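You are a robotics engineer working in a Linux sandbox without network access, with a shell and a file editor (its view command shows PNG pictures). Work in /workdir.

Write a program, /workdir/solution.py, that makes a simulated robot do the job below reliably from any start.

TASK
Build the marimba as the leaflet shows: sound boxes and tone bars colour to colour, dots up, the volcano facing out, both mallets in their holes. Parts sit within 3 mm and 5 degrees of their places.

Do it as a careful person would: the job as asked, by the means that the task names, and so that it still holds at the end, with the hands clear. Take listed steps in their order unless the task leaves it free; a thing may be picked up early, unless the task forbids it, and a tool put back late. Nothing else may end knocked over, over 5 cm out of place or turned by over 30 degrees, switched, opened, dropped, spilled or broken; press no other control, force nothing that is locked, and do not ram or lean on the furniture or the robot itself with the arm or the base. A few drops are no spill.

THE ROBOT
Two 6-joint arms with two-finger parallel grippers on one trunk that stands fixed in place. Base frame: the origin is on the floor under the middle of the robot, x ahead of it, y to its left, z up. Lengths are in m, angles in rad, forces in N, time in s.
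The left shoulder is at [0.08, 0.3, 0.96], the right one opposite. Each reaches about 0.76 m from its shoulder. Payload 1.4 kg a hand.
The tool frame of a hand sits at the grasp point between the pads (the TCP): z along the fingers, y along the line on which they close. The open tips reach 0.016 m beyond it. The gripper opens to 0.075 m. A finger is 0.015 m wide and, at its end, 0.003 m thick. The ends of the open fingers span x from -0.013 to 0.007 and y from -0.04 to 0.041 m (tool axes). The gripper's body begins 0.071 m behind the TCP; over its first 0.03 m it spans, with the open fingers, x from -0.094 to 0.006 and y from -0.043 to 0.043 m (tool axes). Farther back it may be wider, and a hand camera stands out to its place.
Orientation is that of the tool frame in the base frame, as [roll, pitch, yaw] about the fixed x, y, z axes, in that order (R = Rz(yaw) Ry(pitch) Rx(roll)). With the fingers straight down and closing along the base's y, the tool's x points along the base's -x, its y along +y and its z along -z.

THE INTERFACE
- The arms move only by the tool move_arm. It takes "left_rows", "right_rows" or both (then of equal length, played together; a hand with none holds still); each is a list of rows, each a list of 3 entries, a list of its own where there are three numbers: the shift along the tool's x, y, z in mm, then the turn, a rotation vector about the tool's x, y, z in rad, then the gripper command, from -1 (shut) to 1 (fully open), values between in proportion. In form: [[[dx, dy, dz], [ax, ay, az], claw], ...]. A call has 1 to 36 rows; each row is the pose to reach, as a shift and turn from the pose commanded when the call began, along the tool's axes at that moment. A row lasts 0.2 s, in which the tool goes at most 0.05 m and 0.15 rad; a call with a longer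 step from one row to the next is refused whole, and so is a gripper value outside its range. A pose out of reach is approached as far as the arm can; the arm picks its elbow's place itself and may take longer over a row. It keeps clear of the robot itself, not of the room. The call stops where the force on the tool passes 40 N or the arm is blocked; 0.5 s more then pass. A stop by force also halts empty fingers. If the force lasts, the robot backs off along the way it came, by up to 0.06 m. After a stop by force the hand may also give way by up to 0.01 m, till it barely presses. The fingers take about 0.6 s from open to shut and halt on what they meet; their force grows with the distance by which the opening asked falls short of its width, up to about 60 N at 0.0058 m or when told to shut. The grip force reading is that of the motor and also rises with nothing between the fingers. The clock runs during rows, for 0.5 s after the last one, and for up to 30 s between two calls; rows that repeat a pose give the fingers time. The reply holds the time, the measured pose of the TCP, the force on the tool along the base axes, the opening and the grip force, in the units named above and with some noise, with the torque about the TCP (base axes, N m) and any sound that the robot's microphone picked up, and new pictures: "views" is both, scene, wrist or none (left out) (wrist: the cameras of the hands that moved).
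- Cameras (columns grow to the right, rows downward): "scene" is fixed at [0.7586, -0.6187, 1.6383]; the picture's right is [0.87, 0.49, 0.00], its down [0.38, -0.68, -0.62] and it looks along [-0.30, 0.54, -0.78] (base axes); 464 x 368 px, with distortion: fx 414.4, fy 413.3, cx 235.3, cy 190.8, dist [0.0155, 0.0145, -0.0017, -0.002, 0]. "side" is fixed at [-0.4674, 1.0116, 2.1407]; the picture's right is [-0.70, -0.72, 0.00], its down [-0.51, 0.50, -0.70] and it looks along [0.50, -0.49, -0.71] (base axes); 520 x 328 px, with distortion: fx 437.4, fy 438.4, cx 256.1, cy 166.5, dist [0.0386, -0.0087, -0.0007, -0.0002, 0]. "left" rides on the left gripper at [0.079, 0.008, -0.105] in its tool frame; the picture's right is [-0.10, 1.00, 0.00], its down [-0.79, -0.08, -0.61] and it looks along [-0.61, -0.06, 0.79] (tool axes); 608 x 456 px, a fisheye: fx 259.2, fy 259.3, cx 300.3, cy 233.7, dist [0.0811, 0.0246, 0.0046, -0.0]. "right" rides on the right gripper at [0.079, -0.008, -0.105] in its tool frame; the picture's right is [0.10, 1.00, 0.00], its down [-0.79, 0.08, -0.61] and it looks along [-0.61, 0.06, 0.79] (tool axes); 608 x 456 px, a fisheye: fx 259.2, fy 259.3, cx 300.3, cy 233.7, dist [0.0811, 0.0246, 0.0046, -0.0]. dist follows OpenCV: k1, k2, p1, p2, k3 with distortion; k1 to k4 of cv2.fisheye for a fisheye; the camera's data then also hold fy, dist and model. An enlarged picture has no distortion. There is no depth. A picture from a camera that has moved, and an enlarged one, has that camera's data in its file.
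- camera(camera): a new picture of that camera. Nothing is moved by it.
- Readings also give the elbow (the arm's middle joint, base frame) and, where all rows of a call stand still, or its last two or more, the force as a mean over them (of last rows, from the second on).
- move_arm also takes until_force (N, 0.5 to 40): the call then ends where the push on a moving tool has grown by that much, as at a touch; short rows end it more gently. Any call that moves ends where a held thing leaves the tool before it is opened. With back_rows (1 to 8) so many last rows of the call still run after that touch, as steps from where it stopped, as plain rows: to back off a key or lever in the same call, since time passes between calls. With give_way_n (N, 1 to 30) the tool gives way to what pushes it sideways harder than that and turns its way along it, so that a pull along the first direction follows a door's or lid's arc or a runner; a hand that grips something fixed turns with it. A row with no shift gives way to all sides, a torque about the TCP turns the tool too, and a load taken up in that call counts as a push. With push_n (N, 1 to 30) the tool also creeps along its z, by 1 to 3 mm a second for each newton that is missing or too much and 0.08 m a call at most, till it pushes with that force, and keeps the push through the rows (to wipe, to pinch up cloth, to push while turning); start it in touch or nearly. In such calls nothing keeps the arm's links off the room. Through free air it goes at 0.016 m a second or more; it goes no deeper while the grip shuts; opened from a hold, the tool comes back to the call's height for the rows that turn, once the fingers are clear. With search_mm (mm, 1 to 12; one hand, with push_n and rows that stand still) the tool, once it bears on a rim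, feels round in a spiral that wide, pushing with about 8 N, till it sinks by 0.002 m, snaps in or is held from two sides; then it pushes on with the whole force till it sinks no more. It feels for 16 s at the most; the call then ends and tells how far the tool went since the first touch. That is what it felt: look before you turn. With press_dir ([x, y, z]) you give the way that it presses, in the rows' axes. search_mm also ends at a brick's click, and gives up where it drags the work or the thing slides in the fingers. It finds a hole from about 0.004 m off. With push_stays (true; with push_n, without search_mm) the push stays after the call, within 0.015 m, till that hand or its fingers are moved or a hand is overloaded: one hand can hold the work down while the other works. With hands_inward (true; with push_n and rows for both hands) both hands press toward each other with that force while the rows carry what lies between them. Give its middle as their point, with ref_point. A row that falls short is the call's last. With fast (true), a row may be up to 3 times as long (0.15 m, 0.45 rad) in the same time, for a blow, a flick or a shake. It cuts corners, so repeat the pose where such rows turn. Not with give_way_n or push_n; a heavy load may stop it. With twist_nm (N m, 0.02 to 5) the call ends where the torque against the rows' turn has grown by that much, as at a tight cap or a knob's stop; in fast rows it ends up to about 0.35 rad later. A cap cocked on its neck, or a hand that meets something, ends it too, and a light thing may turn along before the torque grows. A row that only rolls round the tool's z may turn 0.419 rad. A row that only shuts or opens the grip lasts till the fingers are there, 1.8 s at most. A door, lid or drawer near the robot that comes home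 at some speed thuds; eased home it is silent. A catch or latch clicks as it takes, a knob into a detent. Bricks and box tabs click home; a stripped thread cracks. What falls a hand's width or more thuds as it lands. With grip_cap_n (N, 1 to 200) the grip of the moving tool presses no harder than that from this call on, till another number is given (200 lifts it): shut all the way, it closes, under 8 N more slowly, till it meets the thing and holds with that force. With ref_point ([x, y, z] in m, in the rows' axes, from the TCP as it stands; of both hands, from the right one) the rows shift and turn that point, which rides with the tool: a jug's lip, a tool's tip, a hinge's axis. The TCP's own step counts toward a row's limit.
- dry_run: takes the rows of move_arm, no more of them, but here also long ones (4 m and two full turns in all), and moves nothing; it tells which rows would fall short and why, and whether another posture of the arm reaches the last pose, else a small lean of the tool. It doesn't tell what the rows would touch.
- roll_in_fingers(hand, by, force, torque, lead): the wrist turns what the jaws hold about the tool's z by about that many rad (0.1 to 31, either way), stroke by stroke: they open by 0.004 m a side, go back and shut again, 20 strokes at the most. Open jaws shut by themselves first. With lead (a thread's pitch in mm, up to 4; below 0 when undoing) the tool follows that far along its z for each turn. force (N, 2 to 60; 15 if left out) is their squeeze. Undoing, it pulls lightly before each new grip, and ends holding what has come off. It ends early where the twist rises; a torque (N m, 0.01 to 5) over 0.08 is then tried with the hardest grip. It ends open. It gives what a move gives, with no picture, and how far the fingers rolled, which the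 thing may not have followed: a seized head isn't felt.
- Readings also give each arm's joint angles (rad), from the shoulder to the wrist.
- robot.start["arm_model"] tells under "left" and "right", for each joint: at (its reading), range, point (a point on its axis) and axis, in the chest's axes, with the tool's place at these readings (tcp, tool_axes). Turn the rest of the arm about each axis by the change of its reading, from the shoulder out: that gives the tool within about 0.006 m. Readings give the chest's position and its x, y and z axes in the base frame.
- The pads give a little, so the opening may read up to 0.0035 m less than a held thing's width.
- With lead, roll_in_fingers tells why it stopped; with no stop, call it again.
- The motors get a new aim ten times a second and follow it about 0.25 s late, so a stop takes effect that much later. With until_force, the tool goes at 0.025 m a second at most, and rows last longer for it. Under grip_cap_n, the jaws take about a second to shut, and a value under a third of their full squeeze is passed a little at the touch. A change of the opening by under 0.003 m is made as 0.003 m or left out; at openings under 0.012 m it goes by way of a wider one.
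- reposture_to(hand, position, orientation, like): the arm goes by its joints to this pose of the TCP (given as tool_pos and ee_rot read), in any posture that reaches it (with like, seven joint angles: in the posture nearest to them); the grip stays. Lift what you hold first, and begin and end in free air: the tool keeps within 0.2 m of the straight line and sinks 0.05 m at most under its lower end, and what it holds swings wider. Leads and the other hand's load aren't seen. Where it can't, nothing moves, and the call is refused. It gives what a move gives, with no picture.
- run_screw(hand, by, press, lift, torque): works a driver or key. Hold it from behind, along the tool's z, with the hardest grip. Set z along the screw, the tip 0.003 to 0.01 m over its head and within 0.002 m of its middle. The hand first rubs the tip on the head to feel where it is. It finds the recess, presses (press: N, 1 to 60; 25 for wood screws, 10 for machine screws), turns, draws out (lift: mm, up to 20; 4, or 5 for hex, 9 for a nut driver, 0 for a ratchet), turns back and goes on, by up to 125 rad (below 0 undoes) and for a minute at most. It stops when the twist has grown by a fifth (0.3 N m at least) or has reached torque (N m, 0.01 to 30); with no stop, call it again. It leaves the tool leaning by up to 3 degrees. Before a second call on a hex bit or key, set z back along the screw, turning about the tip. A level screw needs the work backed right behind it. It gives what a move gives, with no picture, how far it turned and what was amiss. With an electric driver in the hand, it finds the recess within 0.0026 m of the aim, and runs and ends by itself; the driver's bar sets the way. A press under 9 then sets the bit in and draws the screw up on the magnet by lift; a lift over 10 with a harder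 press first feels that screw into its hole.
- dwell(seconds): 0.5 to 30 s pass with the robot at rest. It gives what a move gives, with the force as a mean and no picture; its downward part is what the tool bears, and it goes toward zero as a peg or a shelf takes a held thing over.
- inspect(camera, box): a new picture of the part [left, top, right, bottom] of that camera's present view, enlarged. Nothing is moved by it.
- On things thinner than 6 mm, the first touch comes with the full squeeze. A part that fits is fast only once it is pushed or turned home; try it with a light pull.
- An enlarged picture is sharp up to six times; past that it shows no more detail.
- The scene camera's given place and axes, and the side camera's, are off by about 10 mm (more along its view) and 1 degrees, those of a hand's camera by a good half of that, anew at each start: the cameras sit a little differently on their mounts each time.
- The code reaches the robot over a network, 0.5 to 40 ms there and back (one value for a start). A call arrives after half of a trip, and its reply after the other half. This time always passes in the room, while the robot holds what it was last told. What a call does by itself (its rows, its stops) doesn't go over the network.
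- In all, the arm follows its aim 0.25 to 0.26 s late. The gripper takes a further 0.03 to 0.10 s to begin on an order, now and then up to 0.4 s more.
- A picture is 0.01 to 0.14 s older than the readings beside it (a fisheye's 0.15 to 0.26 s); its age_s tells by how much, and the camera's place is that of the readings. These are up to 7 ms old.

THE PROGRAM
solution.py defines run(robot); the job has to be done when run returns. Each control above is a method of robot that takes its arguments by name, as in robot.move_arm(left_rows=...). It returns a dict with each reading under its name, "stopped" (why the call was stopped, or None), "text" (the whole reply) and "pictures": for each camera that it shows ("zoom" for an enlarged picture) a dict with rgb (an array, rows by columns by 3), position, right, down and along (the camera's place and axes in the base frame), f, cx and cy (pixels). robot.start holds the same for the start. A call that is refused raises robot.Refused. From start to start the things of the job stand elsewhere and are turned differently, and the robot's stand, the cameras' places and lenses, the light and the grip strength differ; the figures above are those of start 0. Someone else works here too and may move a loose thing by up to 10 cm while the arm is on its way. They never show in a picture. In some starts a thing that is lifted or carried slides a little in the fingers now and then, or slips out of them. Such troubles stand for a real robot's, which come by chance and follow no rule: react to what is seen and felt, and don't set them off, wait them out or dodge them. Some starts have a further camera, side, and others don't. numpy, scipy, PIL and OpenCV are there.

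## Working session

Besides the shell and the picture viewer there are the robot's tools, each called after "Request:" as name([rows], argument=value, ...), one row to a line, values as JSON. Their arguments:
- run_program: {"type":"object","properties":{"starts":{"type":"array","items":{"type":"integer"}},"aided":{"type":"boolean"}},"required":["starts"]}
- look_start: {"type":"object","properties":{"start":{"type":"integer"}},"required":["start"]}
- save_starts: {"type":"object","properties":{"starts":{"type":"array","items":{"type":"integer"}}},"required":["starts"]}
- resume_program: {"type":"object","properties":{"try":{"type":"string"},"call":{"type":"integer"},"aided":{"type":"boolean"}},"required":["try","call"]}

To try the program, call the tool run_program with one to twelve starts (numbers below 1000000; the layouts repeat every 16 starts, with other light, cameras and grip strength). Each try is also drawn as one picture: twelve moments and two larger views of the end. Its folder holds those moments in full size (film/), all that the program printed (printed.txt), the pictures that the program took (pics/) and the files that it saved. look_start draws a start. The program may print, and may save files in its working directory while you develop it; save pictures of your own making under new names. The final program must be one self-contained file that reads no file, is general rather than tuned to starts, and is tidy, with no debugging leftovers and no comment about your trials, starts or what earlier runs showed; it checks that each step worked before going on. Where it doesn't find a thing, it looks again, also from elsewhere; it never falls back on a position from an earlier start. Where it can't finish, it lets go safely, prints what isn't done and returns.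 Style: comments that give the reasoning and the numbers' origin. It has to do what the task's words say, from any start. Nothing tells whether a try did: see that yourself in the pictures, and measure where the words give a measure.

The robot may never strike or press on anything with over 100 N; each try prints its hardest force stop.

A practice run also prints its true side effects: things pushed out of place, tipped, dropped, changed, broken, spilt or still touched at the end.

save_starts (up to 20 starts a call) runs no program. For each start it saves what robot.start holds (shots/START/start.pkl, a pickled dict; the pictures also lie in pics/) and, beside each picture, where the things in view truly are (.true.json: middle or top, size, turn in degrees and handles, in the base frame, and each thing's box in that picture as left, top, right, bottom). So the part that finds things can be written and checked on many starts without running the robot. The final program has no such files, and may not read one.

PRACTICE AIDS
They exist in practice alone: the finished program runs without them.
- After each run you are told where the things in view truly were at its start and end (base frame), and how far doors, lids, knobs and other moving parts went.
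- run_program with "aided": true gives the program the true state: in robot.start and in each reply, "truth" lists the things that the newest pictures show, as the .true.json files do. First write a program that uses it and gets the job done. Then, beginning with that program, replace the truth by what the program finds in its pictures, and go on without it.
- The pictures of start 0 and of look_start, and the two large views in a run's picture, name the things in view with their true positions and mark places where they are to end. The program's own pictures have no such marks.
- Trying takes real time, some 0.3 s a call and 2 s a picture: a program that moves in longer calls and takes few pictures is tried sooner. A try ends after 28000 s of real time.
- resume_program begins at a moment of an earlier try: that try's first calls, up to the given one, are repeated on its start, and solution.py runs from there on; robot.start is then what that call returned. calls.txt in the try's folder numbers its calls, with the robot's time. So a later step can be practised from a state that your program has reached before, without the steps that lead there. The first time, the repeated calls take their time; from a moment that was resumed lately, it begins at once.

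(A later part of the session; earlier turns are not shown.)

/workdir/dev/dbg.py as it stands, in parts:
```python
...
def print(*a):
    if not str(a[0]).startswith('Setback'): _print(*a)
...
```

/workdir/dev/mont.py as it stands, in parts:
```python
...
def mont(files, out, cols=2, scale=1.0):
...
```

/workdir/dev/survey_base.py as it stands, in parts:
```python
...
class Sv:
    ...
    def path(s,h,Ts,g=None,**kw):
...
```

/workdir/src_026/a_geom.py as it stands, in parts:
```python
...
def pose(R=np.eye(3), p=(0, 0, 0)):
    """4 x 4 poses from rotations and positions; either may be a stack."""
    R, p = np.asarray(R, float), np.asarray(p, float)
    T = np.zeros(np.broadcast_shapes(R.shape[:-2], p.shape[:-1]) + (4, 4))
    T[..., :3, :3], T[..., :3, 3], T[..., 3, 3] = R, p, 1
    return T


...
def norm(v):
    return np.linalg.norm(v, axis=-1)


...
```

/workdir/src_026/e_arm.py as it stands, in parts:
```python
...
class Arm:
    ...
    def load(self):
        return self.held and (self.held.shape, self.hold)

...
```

```bash
cd /workdir && sed -n 2985,3329p solution.py
```

```text
    slowness = (1 + 2 * (room < 0.03) + 2 * (firm < 0.035) + 30 * (firm < 0.012)).reshape(len(xs), -1)
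    far = np.where((firm > 0.06) & (room > 0.04) & (shoulder_distance(cells) < 0.53), 0.0, 9).reshape(slowness.shape)
    for _ in range(len(ys)):
        far = np.min([np.roll(far, tuple(way.astype(int)), (0, 1)) + step * norm(way) * slowness
                      for way in grid(*[(-1, 0, 1)] * 2)], 0)
    return lambda poses: map_coordinates(far, ((spot(poses, lead.shape.middle) - cells[0])[:, :2] / step).T,
                                         order=1, mode="nearest")


# ======================================================================================
# The job
# ======================================================================================

# The leaflet's steps after the frame. Within a step the order is free.
STEPS = [BOX_NAMES[:4], BOX_NAMES[4:], ["panel"], BAR_NAMES[:4], BAR_NAMES[4:], MALLET_NAMES]
HANDOVER_PRICE, EASY_TAKING, FAIR_TAKING, FAIR_PRICE, EASY_NUDGE = 1.5, 2.8, 4.5, 9, 12
# Taking, handing over and putting 19 parts makes about 60 steps. Far beyond that, or after the same setback
# many times with no more parts fitted, the job is given up.
MOST_STEPS, MOST_REPEATS = 180, 12

# How a part gets to its seat: the stop at which it is taken (None if it is in hand), and the handovers on the way.
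Plan = collections.namedtuple("Plan", "cost start meetings")


def usable_grasps(world, thing):
    grasps = grasps_of(thing.shape)
    return Grasps(grasps.T, grasps.width, grasps.cost + world.shunning(thing, grasps.T))


def takings(world, arm, thing):
    return stops_to_take(world, arm, thing, usable_grasps(world, thing).leaning(leans_at(thing.shape, thing.T)), HOME)


def joined(stops):
    return Grasps(*(np.concatenate([getattr(stop.grasp, column) for stop in stops])
                    for column in ("T", "width", "cost", "number")))


def plan_for(world, thing):
    """The cheapest way to the seat: in one grasp, or from hand to hand once or twice. None if there is none."""
    holder, grasps = world.holder(thing), usable_grasps(world, thing)
    takes = {} if holder else {arm: takings(world, arm, thing) for arm in world.arms.values()}
    if not holder and not any(takes.values()):
        return None
    puts = {arm: stops_to_put(world, arm, thing, grasps, HOME) for arm in world.arms.values()}
    plans = [Plan(np.inf, None, [])]
    if holder:
        held = present_grasp(holder)
        stop = stops_to_put(world, holder, thing, held, HOME).best()
        plans += [Plan(stop.cost + world.shunning(thing, held.T)[0], None, [])] if stop else []
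    for arm, take_at in takes.items():
        both, i, j = np.intersect1d(take_at.grasps.number, puts[arm].grasps.number, return_indices=True)
        for k in assorted(grasps.T[both], take_at.cost[i] + puts[arm].cost[j] - grasps.cost[both], 20):
            if take_at[i[k]] and puts[arm][j[k]]:
                plans.append(Plan(take_at[i[k]].cost + puts[arm][j[k]].cost - grasps.cost[both[k]], take_at[i[k]], []))
    best = min(plans, key=lambda plan: plan.cost)
    if best.cost < HANDOVER_PRICE + 1:
        return best
    firsts = ([(holder, None, held, 0)] if holder else
              [(arm, stop, stop.grasp, stop.cost) for arm, stops in takes.items() for stop in stops.some(12)])
    lasts = {arm: stops.some(24) for arm, stops in puts.items()}
    middles, chains = grasps[assorted(grasps.T, grasps.cost, 90)], []
    onward = {arm: np.array([crowding(stop.grasp, middles) + stop.cost for stop in stops]) for arm, stops in lasts.items()}
    for arm, start, grasp, cost in firsts:
        stops = lasts[world.other(arm)]
        for stop, price in zip(stops, crowding(grasp, joined(stops)) if stops else ()):
            chains.append((cost + HANDOVER_PRICE + price + stop.cost, arm, start, [grasp, stop.grasp]))
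        if lasts[arm]:
            prices = cost + 2 * HANDOVER_PRICE + crowding(grasp, middles) + middles.cost + onward[arm]
            chains += [(prices[last, k], arm, start, [grasp, middles[[k]], lasts[arm][last].grasp])
                       for last, k in zip(*np.nonzero(prices <= np.sort(prices, None)[:60].max()))]
    known = {}
    for cost, arm, start, chain_ in sorted(chains, key=lambda entry: entry[0]):
        if cost + 0.6 >= best.cost or len(known) > (25 if np.isfinite(best.cost) else 150):
            break
        meetings = []
        for giver, given, taken in zip((arm, world.other(arm)), chain_, chain_[1:]):
            key = giver.name, given.number[0], taken.number[0], given is not chain_[0]
            if all(meetings) and key not in known:
                known[key] = meeting(world, giver, thing, given, taken)
            meetings.append(known.get(key))
        if all(meetings) and cost + sum(each.cost for each in meetings) < best.cost:
            best = Plan(cost + sum(each.cost for each in meetings), start, meetings)
    return best if np.isfinite(best.cost) else None


def best_taking(world, thing):
    stops = [takings(world, arm, thing).best() for arm in world.arms.values()]
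    return min(filter(None, stops), key=lambda stop: stop.cost, default=None)


def taking_price(world, thing):
    stop = best_taking(world, thing)
    return stop.cost if stop else np.inf


def seating_price(world, thing):
    stops = [stops_to_put(world, arm, thing, grasps_of(thing.shape), HOME).best() for arm in world.arms.values()]
    return min((stop.cost for stop in stops if stop), default=np.inf)


def do_best(options, dearest=np.inf):
    """Carry out the cheapest of some (price, action) if it is cheap enough; gives whether it was."""
    price, action = min(options, key=lambda option: option[0])
    if price < dearest:
        action()
    return price < dearest


class Job:
    def __init__(self, robot):
        self.world, self.first_poses, self.effort = World(robot), {}, 1

    def due(self):
        """The parts that are still to be fitted in the earliest step that has any."""
        return next(filter(None, ([name for name in step if name not in self.world.seated] for step in STEPS)), [])

    def strayed(self, thing, poses):
        """How far furniture is from where it was first seen, as a share of the 5 cm or 30 degrees allowed."""
        first = self.first_poses.setdefault(thing.name, thing.T)
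        turn = (poses @ inv(first))[..., :2, 0]
        return np.maximum(norm(spot(poses, thing.shape.middle) - spot(first, thing.shape.middle)) / 0.05,
                          np.abs(np.arctan2(turn[..., 1], turn[..., 0])) / (30 * DEG))

    def nudging(self, thing, aim, rounds, loads=None):
        """The price of nudging a thing, and a function that makes the first stroke."""
        price, plan = Nudges(self.world, thing, loads or dict.fromkeys(self.world.arms.values())).first(aim, rounds * self.effort)
        return price, lambda: nudge(self.world, thing, plan)

    def set_aside(self, thing):
        stop = best_taking(self.world, thing)
        if stop:
            take(self.world, thing, stop)
            lay_down(self.world, stop.arm)
        return bool(stop)

    # ---- ways to help a part that can't be fitted as matters stand

    def freeing(self, thing, lead=None):
        """What to nudge so that a part becomes clearly easier to take, and the aim of that.
        It is the part itself, or the stand that it is in, unless something in the way is named."""
        world, limit = self.world, taking_price(self.world, thing) - 1.5
        if lead:
            prices, lure = hindrance_prices(world, lead, thing), out_of_line(lead, thing) if lead.shape is FRAME else no_lure
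        else:
            lead = world["stand"] if "stand" in world.things and thing in world.group(world["stand"]) else thing
            prices, lure = grasp_prices(world, lead, thing.shape, thing.T[None], TAKING_SLACKS), ways_to_the_open(world, lead)

        def rough(poses):
            found = prices(poses)
            return np.where(found < limit, found, np.inf)

        def exact():
            price = taking_price(world, thing)
            return price if price < limit else np.inf

        def toll(poses):
            """Furniture that is moved far has to be moved back."""
            return 0 if lead is thing else np.clip(2 * self.strayed(lead, poses) - 1.4, 0, None) ** 0.5 * 2

        return lead, Aim(lambda poses: rough(poses) + toll(poses), lambda: exact() + toll(lead.T), lure)

    def bring_seat_near(self, thing):
        world, frame, place = self.world, self.world["frame"], SEATS[thing.name][:3, 3]
        limit = seating_price(world, thing) - 1.5
        if limit < 2:
            return False
        prices = grasp_prices(world, frame, thing.shape, frame.T @ berth_of(world, thing.name).poses[[0, 1, -2, -1]],
                              LEAVING_SLACKS)
        return do_best([self.nudging(frame, Aim(prices, lambda: seating_price(world, thing),
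                                                lambda poses: shoulder_distance(spot(poses, place))), 3)])

    def clear_round(self, thing):
        """Take away a part that lies on it or hinders the grasp."""
        world = self.world
        near = [other for other in world.scene if other.name in PARTS and other is not thing and other.name not in world.seated
                and other.shape is not MALLET and distance(other, thing, 0.07) < 0.07]
        now, *freed = [grasp_prices(world, thing, thing.shape, thing.T[None], TAKING_SLACKS, without)(thing.T[None])[0]
                       for without in [[]] + [[other] for other in near]]
        on_top = [other.centre[2] > thing.centre[2] + 5 * MM and distance(other, thing, 4 * MM) < 4 * MM
                  and lain_down(other) is None for other in near]
        return any((freed[k] < min(now - 1, 3) or on_top[k]) and self.set_aside(near[k]) for k in np.argsort(freed))

    def pushing_away(self, name, thing, surcharge):
        """The option of sliding the rack or the frame away from a part."""
        lead = self.world.things.get(name)
        if not lead or thing in self.world.group(lead) or distance(thing, lead, 0.2) > (0.19 if name == "frame" else 0.06):
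            return []
        price, action = self.nudging(*self.freeing(thing, lead), 5 if name == "frame" else 3)
        return [(price + surcharge, action)]

    def raking(self, lead, aim):
        """The options of fetching a mallet as a rake. It is held by its head and bent toward the camera by
        about 40 degrees: so its stick can go steeply down behind the frame while the hand lies far over."""
        world, options = self.world, []
        mallets = [world[name] for name in MALLET_NAMES if name in world.things and name not in [*self.due(), *world.seated]]
        for arm, mallet in itertools.product(world.arms.values(), mallets):
            grasps = usable_grasps(world, mallet)
            x, _, z = inv(grasps.T)[:, :3, 3].T
            stop = stops_to_take(world, arm, mallet, grasps[np.hypot(x - 0.12, z - 0.15) < 0.025], HOME).best()
            if stop and shoulder_distance(mallet.centre) > norm(mallet.centre[:2] - (0.06, -0.3 * arm.side)) - MM:
                price = self.nudging(lead, aim, 5, {arm: (MALLET, inv(stop.grasp.T[0]))})[0]
                options.append((price + stop.cost + 6, functools.partial(take, world, mallet, stop)))
        return options

    def make_way(self, things):
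        """Do one thing toward one of some parts, if anything can be done. Plain remedies are taken at once;
        awkward ones are weighed against each other, and each that has been tried in vain gets dearer."""
        if any(self.bring_seat_near(thing) or self.clear_round(thing) for thing in things):
            return True
        aims = {}
        for thing in things:
            aims[thing] = self.freeing(thing)
            if do_best([self.nudging(*aims[thing], 4)], EASY_NUDGE):
                return True
        return any(do_best([self.nudging(*aims[thing], 12)] + self.raking(*aims[thing])
                           + self.pushing_away("rack", thing, 1.5) + self.pushing_away("frame", thing, 8)) for thing in things)

    # ---- the course of the work

    def go_on_with(self, arm, due):
        """The next move for a hand that holds something: a part that is due, a rake, or one that was in the way."""
        world, thing = self.world, arm.held
        plan = thing.name in due and plan_for(world, thing)
        if thing.shape is MALLET and thing.name not in due and any(
                taking_price(world, world[name]) > EASY_TAKING
                and do_best([self.nudging(*self.freeing(world[name]), 5, {arm: arm.load})])
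                for name in due):
            return
        if not plan:
            put_aside(world, arm)
        elif plan.meetings:
            hand_over(world, plan.meetings[0])
        else:
            put_home(world, arm)

    def put_back(self, name):
        """Nudge the rack or the stand back if it has strayed."""
        thing = self.world.things.get(name)
        if not thing or self.strayed(thing, thing.T) < 0.8:
            return False
        aim = Aim(lambda poses: np.where(self.strayed(thing, poses) < 0.6, 2 * self.strayed(thing, poses), np.inf), lambda: 0.0,
                  lambda poses: 0.1 * self.strayed(thing, poses))
        return do_best([self.nudging(thing, aim, 6)])

    def step(self):
        """One move toward the goal, chosen afresh from how things stand. Gives False when nothing is left to do."""
        world, due = self.world, [name for name in self.due() if name in self.world.things]
        for arm in world.arms.values():
            if arm.held:
                self.go_on_with(arm, due)
                return True
        if any(world.seated >= set(served) and self.put_back(name)
               for name, served in (("rack", BOX_NAMES), ("stand", ["panel"]))):
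            return True
        plans = {}
        for name in due:
            plans[name] = plan_for(world, world[name])
            if plans[name] and (plans[name].cost < FAIR_PRICE or plans[name].start.cost < FAIR_TAKING):
                break
        else:
            if self.make_way([world[name] for name in due]):
                return True
        if not any(plans.values()):
            if due and not any(self.set_aside(world[name]) for name in due):
                # It is looked at again, and the search for nudges goes deeper.
                self.effort = min(self.effort + 1, 4)
                world.suspects.add(due[0])
                raise Setback(f"the {due[0]} can't be reached")
            return bool(due)
        name = min(filter(plans.get, plans), key=lambda name: plans[name].cost)
        self.effort = 1
        take(world, world[name], plans[name].start)
        return True

    def recover(self):
        """After a setback: remember what failed, and settle what the hands still hold.
        A part that has failed three times as it lies in the hand is laid down, to be taken anew."""
        world, attempt = self.world, self.world.attempt
        world.failures += [attempt] if attempt else []
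        world.attempt = None
        for arm in world.arms.values():
            if arm.held:
                arm.mishaps += bool(attempt) and attempt[0] is arm.held
                arm.grip(0)
                if arm.width < EMPTY_JAWS:
                    world.lose(arm)
            if arm.held and arm.held.name in world.suspects:
                world.has_slid(arm)
            world.back_out(arm)
        for arm in world.arms.values():
            if arm.held and arm.mishaps >= 3:
                lay_down(world, arm)

    def work(self):
        """Step after step, each from what is known by then. Looking round waits while a part is on its way
        to its seat, unless the frame is in doubt; a part that was sought in vain waits till it is needed.
        It is done when a last look finds every part in its seat; gives whether it came to that."""
        world, setbacks, upset = self.world, collections.Counter(), False
        for _ in range(MOST_STEPS):
            try:
                if upset:
                    self.recover()
                upset, world.attempt = False, None
                due, unseen = set(self.due()), PARTS.keys() - world.things.keys()
                busy = any(arm.held and arm.held.name in due for arm in world.arms.values())
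                doubts = [name for name in world.suspects if not world.holder(world.things.get(name, self))]
                if "frame" not in world.things:
                    world.take_stock(world.survey())
                elif "frame" in doubts or doubts and not busy:
                    world.review()
                elif not busy and (unseen - world.missed or due and due <= unseen):
                    world.review(everywhere=True)
                elif not self.step() and world.all_home():
                    return True
            except Setback as setback:
                print(f"Setback: {setback}.")
                kind, upset = (str(setback), len(world.seated)), True
                setbacks[kind] += 1
                if setbacks[kind] == MOST_REPEATS:
                    break
        return False

    def wind_up(self, confirmed):
        """Empty the hands, take them clear and tell what is left."""
        for _ in range(4):
            try:
                self.recover()
                for arm in sorted(self.world.arms.values(), key=lambda arm: not arm.held):
                    if arm.held:
                        lay_down(self.world, arm)
                    self.world.park(arm)
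                break
            except Setback as setback:
                print(f"Setback: {setback}.")
        left = [name for name in SEATS if name not in self.world.seated]
        if left:
            print("Not fitted: " + ", ".join(left) + ".")
        else:
            print("The marimba is built." if confirmed else "Every part has been fitted, but the last look didn't confirm it.")


def run(robot):
    job = Job(robot)
    job.wind_up(job.work())
```

```bash
cd /workdir && cat > dev/volc.py <<'EOF'
"latest hand pictures with much volcano green on cream"
import cv2,glob,os,sys,json,numpy as np
sys.path.insert(0,'dev');from mont import mont
out=[]
for s,(fx,fy) in {121:(.508,-.022),122:(.536,.009),124:(.518,-.041)}.items():
    fs=sorted(glob.glob(f'runs/026_start{s}/pics/*.png'),key=lambda f:int(os.path.basename(f).split('_')[0]))[-170:]
    c=[]
    for k,f in enumerate(fs):
        j=json.load(open(f[:-4]+'.json'));p=np.array(j['position']);t=np.array([fx-.07,fy,.83]);d=t-p
        z=d@j['along']
        if z<=0: continue
        u=d@j['right']/z*j['f']+j['cx'];v=d@j['down']/z*j['f']+j['cy']
        im=cv2.imread(f);h,w=im.shape[:2]
        if 30<u<w-30 and 30<v<h-30: c.append((d[0]/np.linalg.norm(d)*j['f']/np.linalg.norm(d)*(1+k/60),f))
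    for _,f in sorted(c)[::-1][:3]:
        im=cv2.resize(cv2.imread(f),(500,380));cv2.putText(im,f'{s} {os.path.basename(f)}',(4,24),0,.7,(0,255,255),2);out.append(im)
mont(out,'v/volc.png',3)
EOF
python dev/volc.py; python - <<'EOF'
import cv2,glob,os,sys
sys.path.insert(0,'/workdir/dev');from mont import mont
fs=sorted(glob.glob('/workdir/runs/026_start125/pics/*.png'),key=lambda f:int(os.path.basename(f).split('_')[0]))
sel=[f for f in fs if 752<=int(os.path.basename(f).split('_')[0])<=832]
out=[]
for f in sel[:30]:
    im=cv2.resize(cv2.imread(f),(320,240),interpolation=cv2.INTER_AREA);cv2.putText(im,os.path.basename(f)[:-9],(4,20),0,.6,(0,255,255),2);out.append(im)
mont(out,'/workdir/v/p125.png',5)
print([os.path.basename(f) for f in fs[-5:]])
EOF
```

```text
['1076_zoom.png', '1077_zoom.png', '1079_zoom.png', '1081_zoom.png', '1083_zoom.png']
```

View /workdir/v/volc.png

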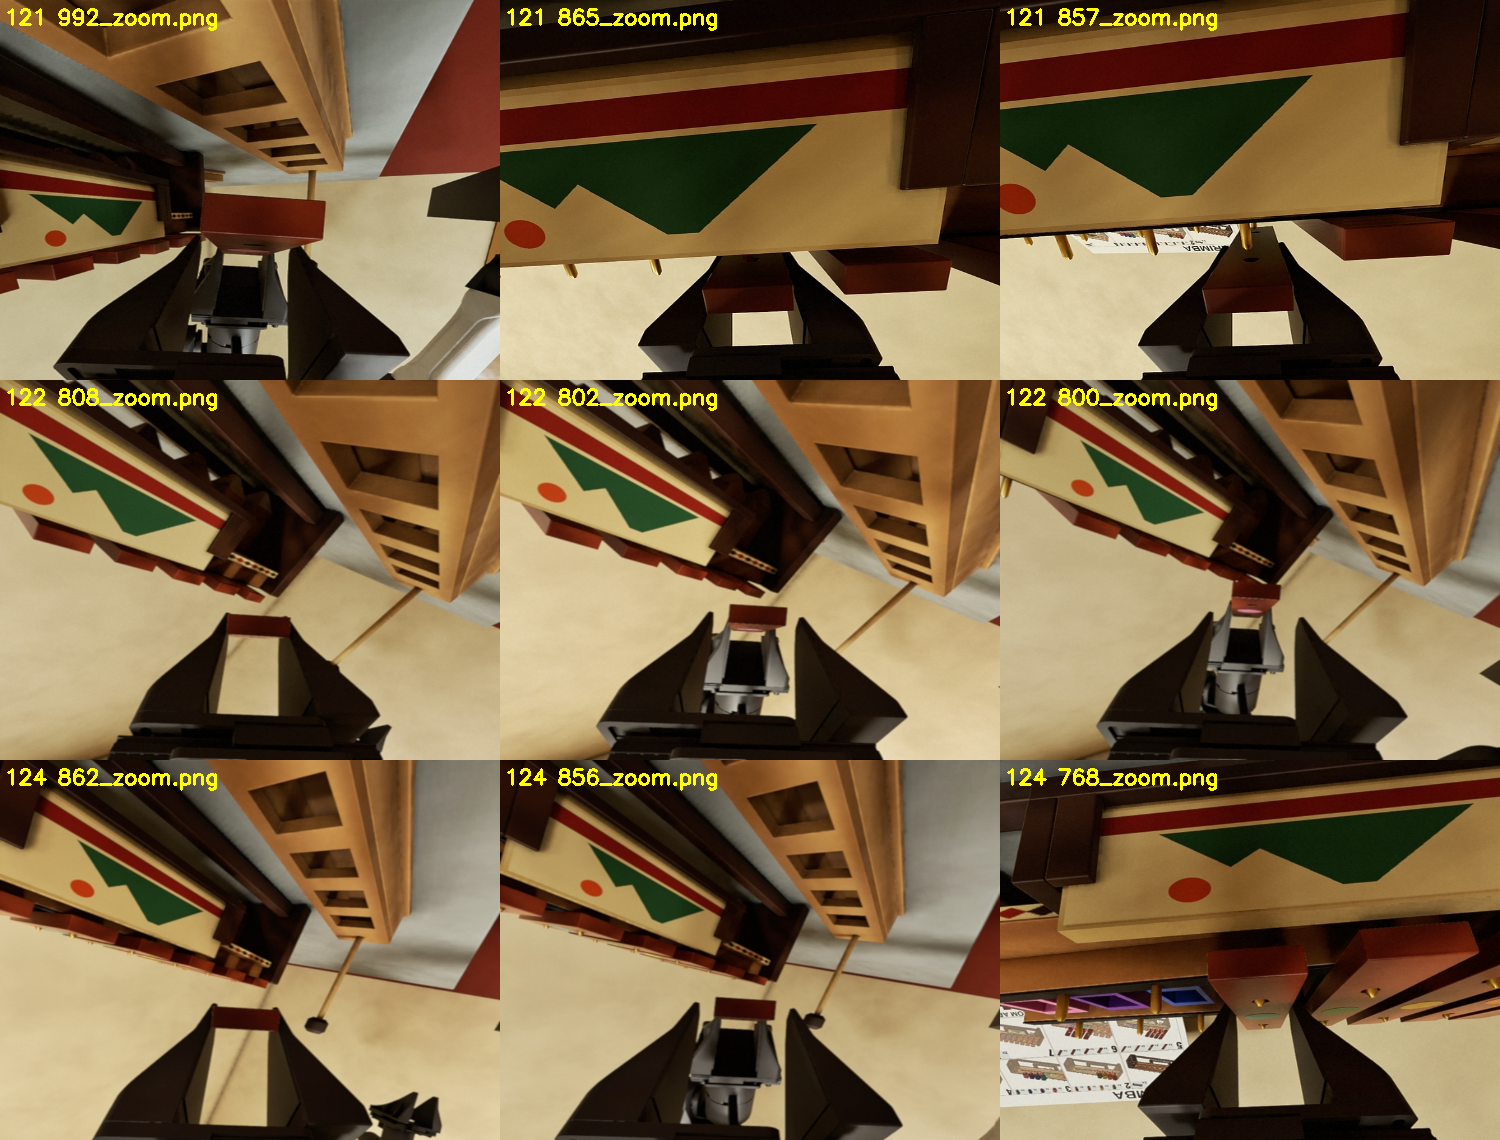

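View /workdir/v/p125.png

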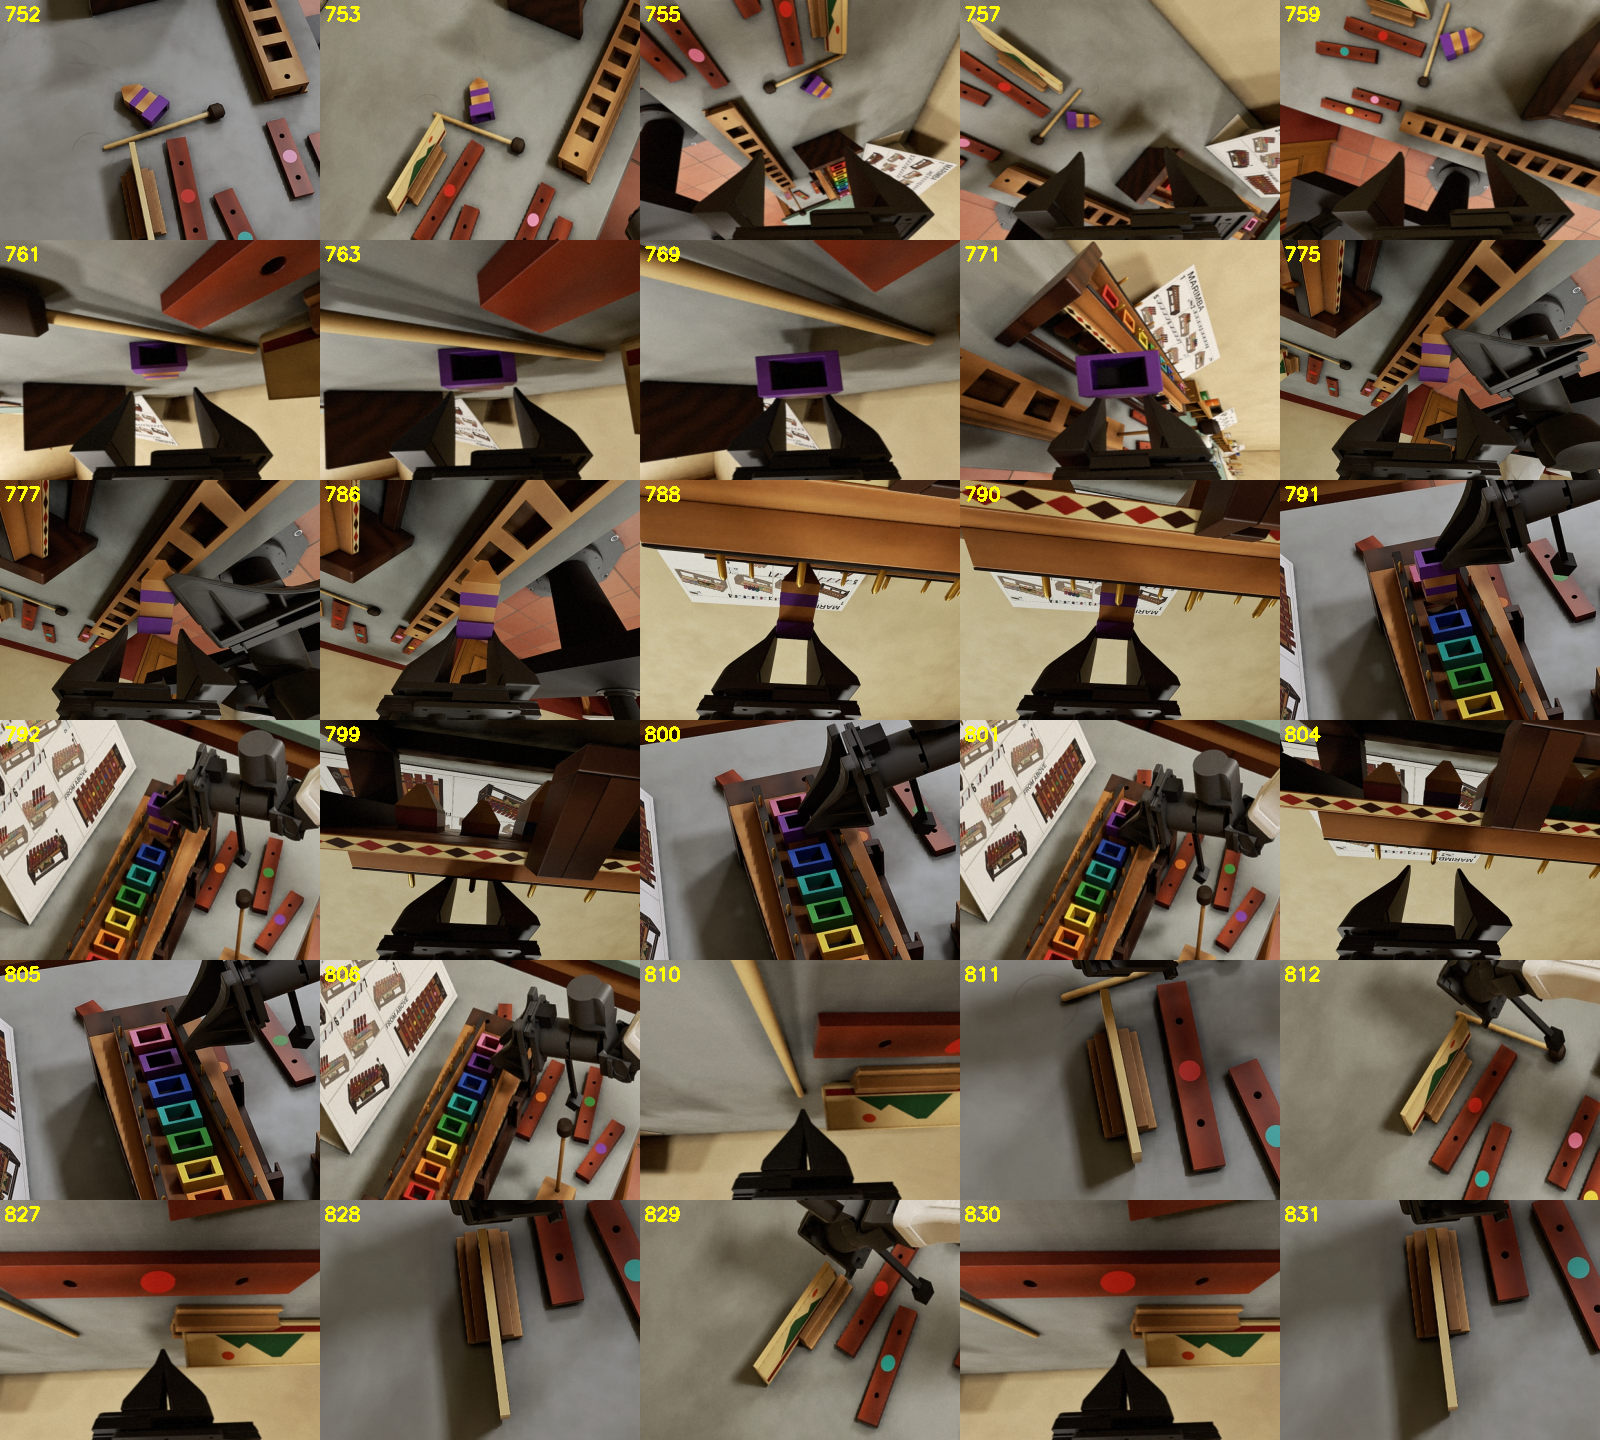

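```bash
cd /workdir && python - <<'EOF'
import cv2,glob,os,sys
sys.path.insert(0,'/workdir/dev');from mont import mont
fs=sorted(glob.glob('/workdir/runs/026_start125/pics/*.png'),key=lambda f:int(os.path.basename(f).split('_')[0]))
sel=[f for f in fs if 832<=int(os.path.basename(f).split('_')[0])<=933]
out=[]
for f in sel[:40]:
    im=cv2.resize(cv2.imread(f),(320,240),interpolation=cv2.INTER_AREA);cv2.putText(im,os.path.basename(f)[:-9],(4,20),0,.6,(0,255,255),2);out.append(im)
mont(out,'/workdir/v/p125.png',5)
EOF
grep -n "def nudge\|^class Nudges\|def grasps_of\|def leans_at\|PANEL" solution.py
```

```text
469:PANEL, MALLET = Shape(panel_pieces(), [panel_pieces()[0][0]]), mallet_shape()
470:STAND, STANDING_PANEL, IN_STAND = Shape(stand_pieces()), Shape(stand_pieces() + panel_pieces(41)), seat(0, 0, 41)
1338:    evidence, face = Evidence(views, [thing for thing in scene if thing is not panel]), PANEL.skin_normals[:, 1] < -0.9
1339:    volcano, paints = PANEL.skin_paints[face] == PAINT["pine"], np.array(["robot", "dark", "table", "pine", "cream", "wood"])
1341:        points, normals = carry(T, PANEL.skin[face]).T, T[:3, :3] @ PANEL.skin_normals[face].T
1385:PARTS.update({"panel": (PANEL, "pine"), **{name: (MALLET, "head") for name in MALLET_NAMES}})
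1759:        turn, holder = turn_to_picture(thing, views, self.scene) if thing.shape is PANEL else None, self.holder(thing)
1782:        evidence, both = Evidence(views, scene), Thing("stand", STANDING_PANEL, None)
2097:def grasps_of(shape):
2358:def leans_at(shape, T):
2645:    check_hold(world, giver, close_up=thing.centre if thing.shape is PANEL or giver.mishaps else None)
2712:class Nudges:
2869:def nudge(world, thing, plan):
```

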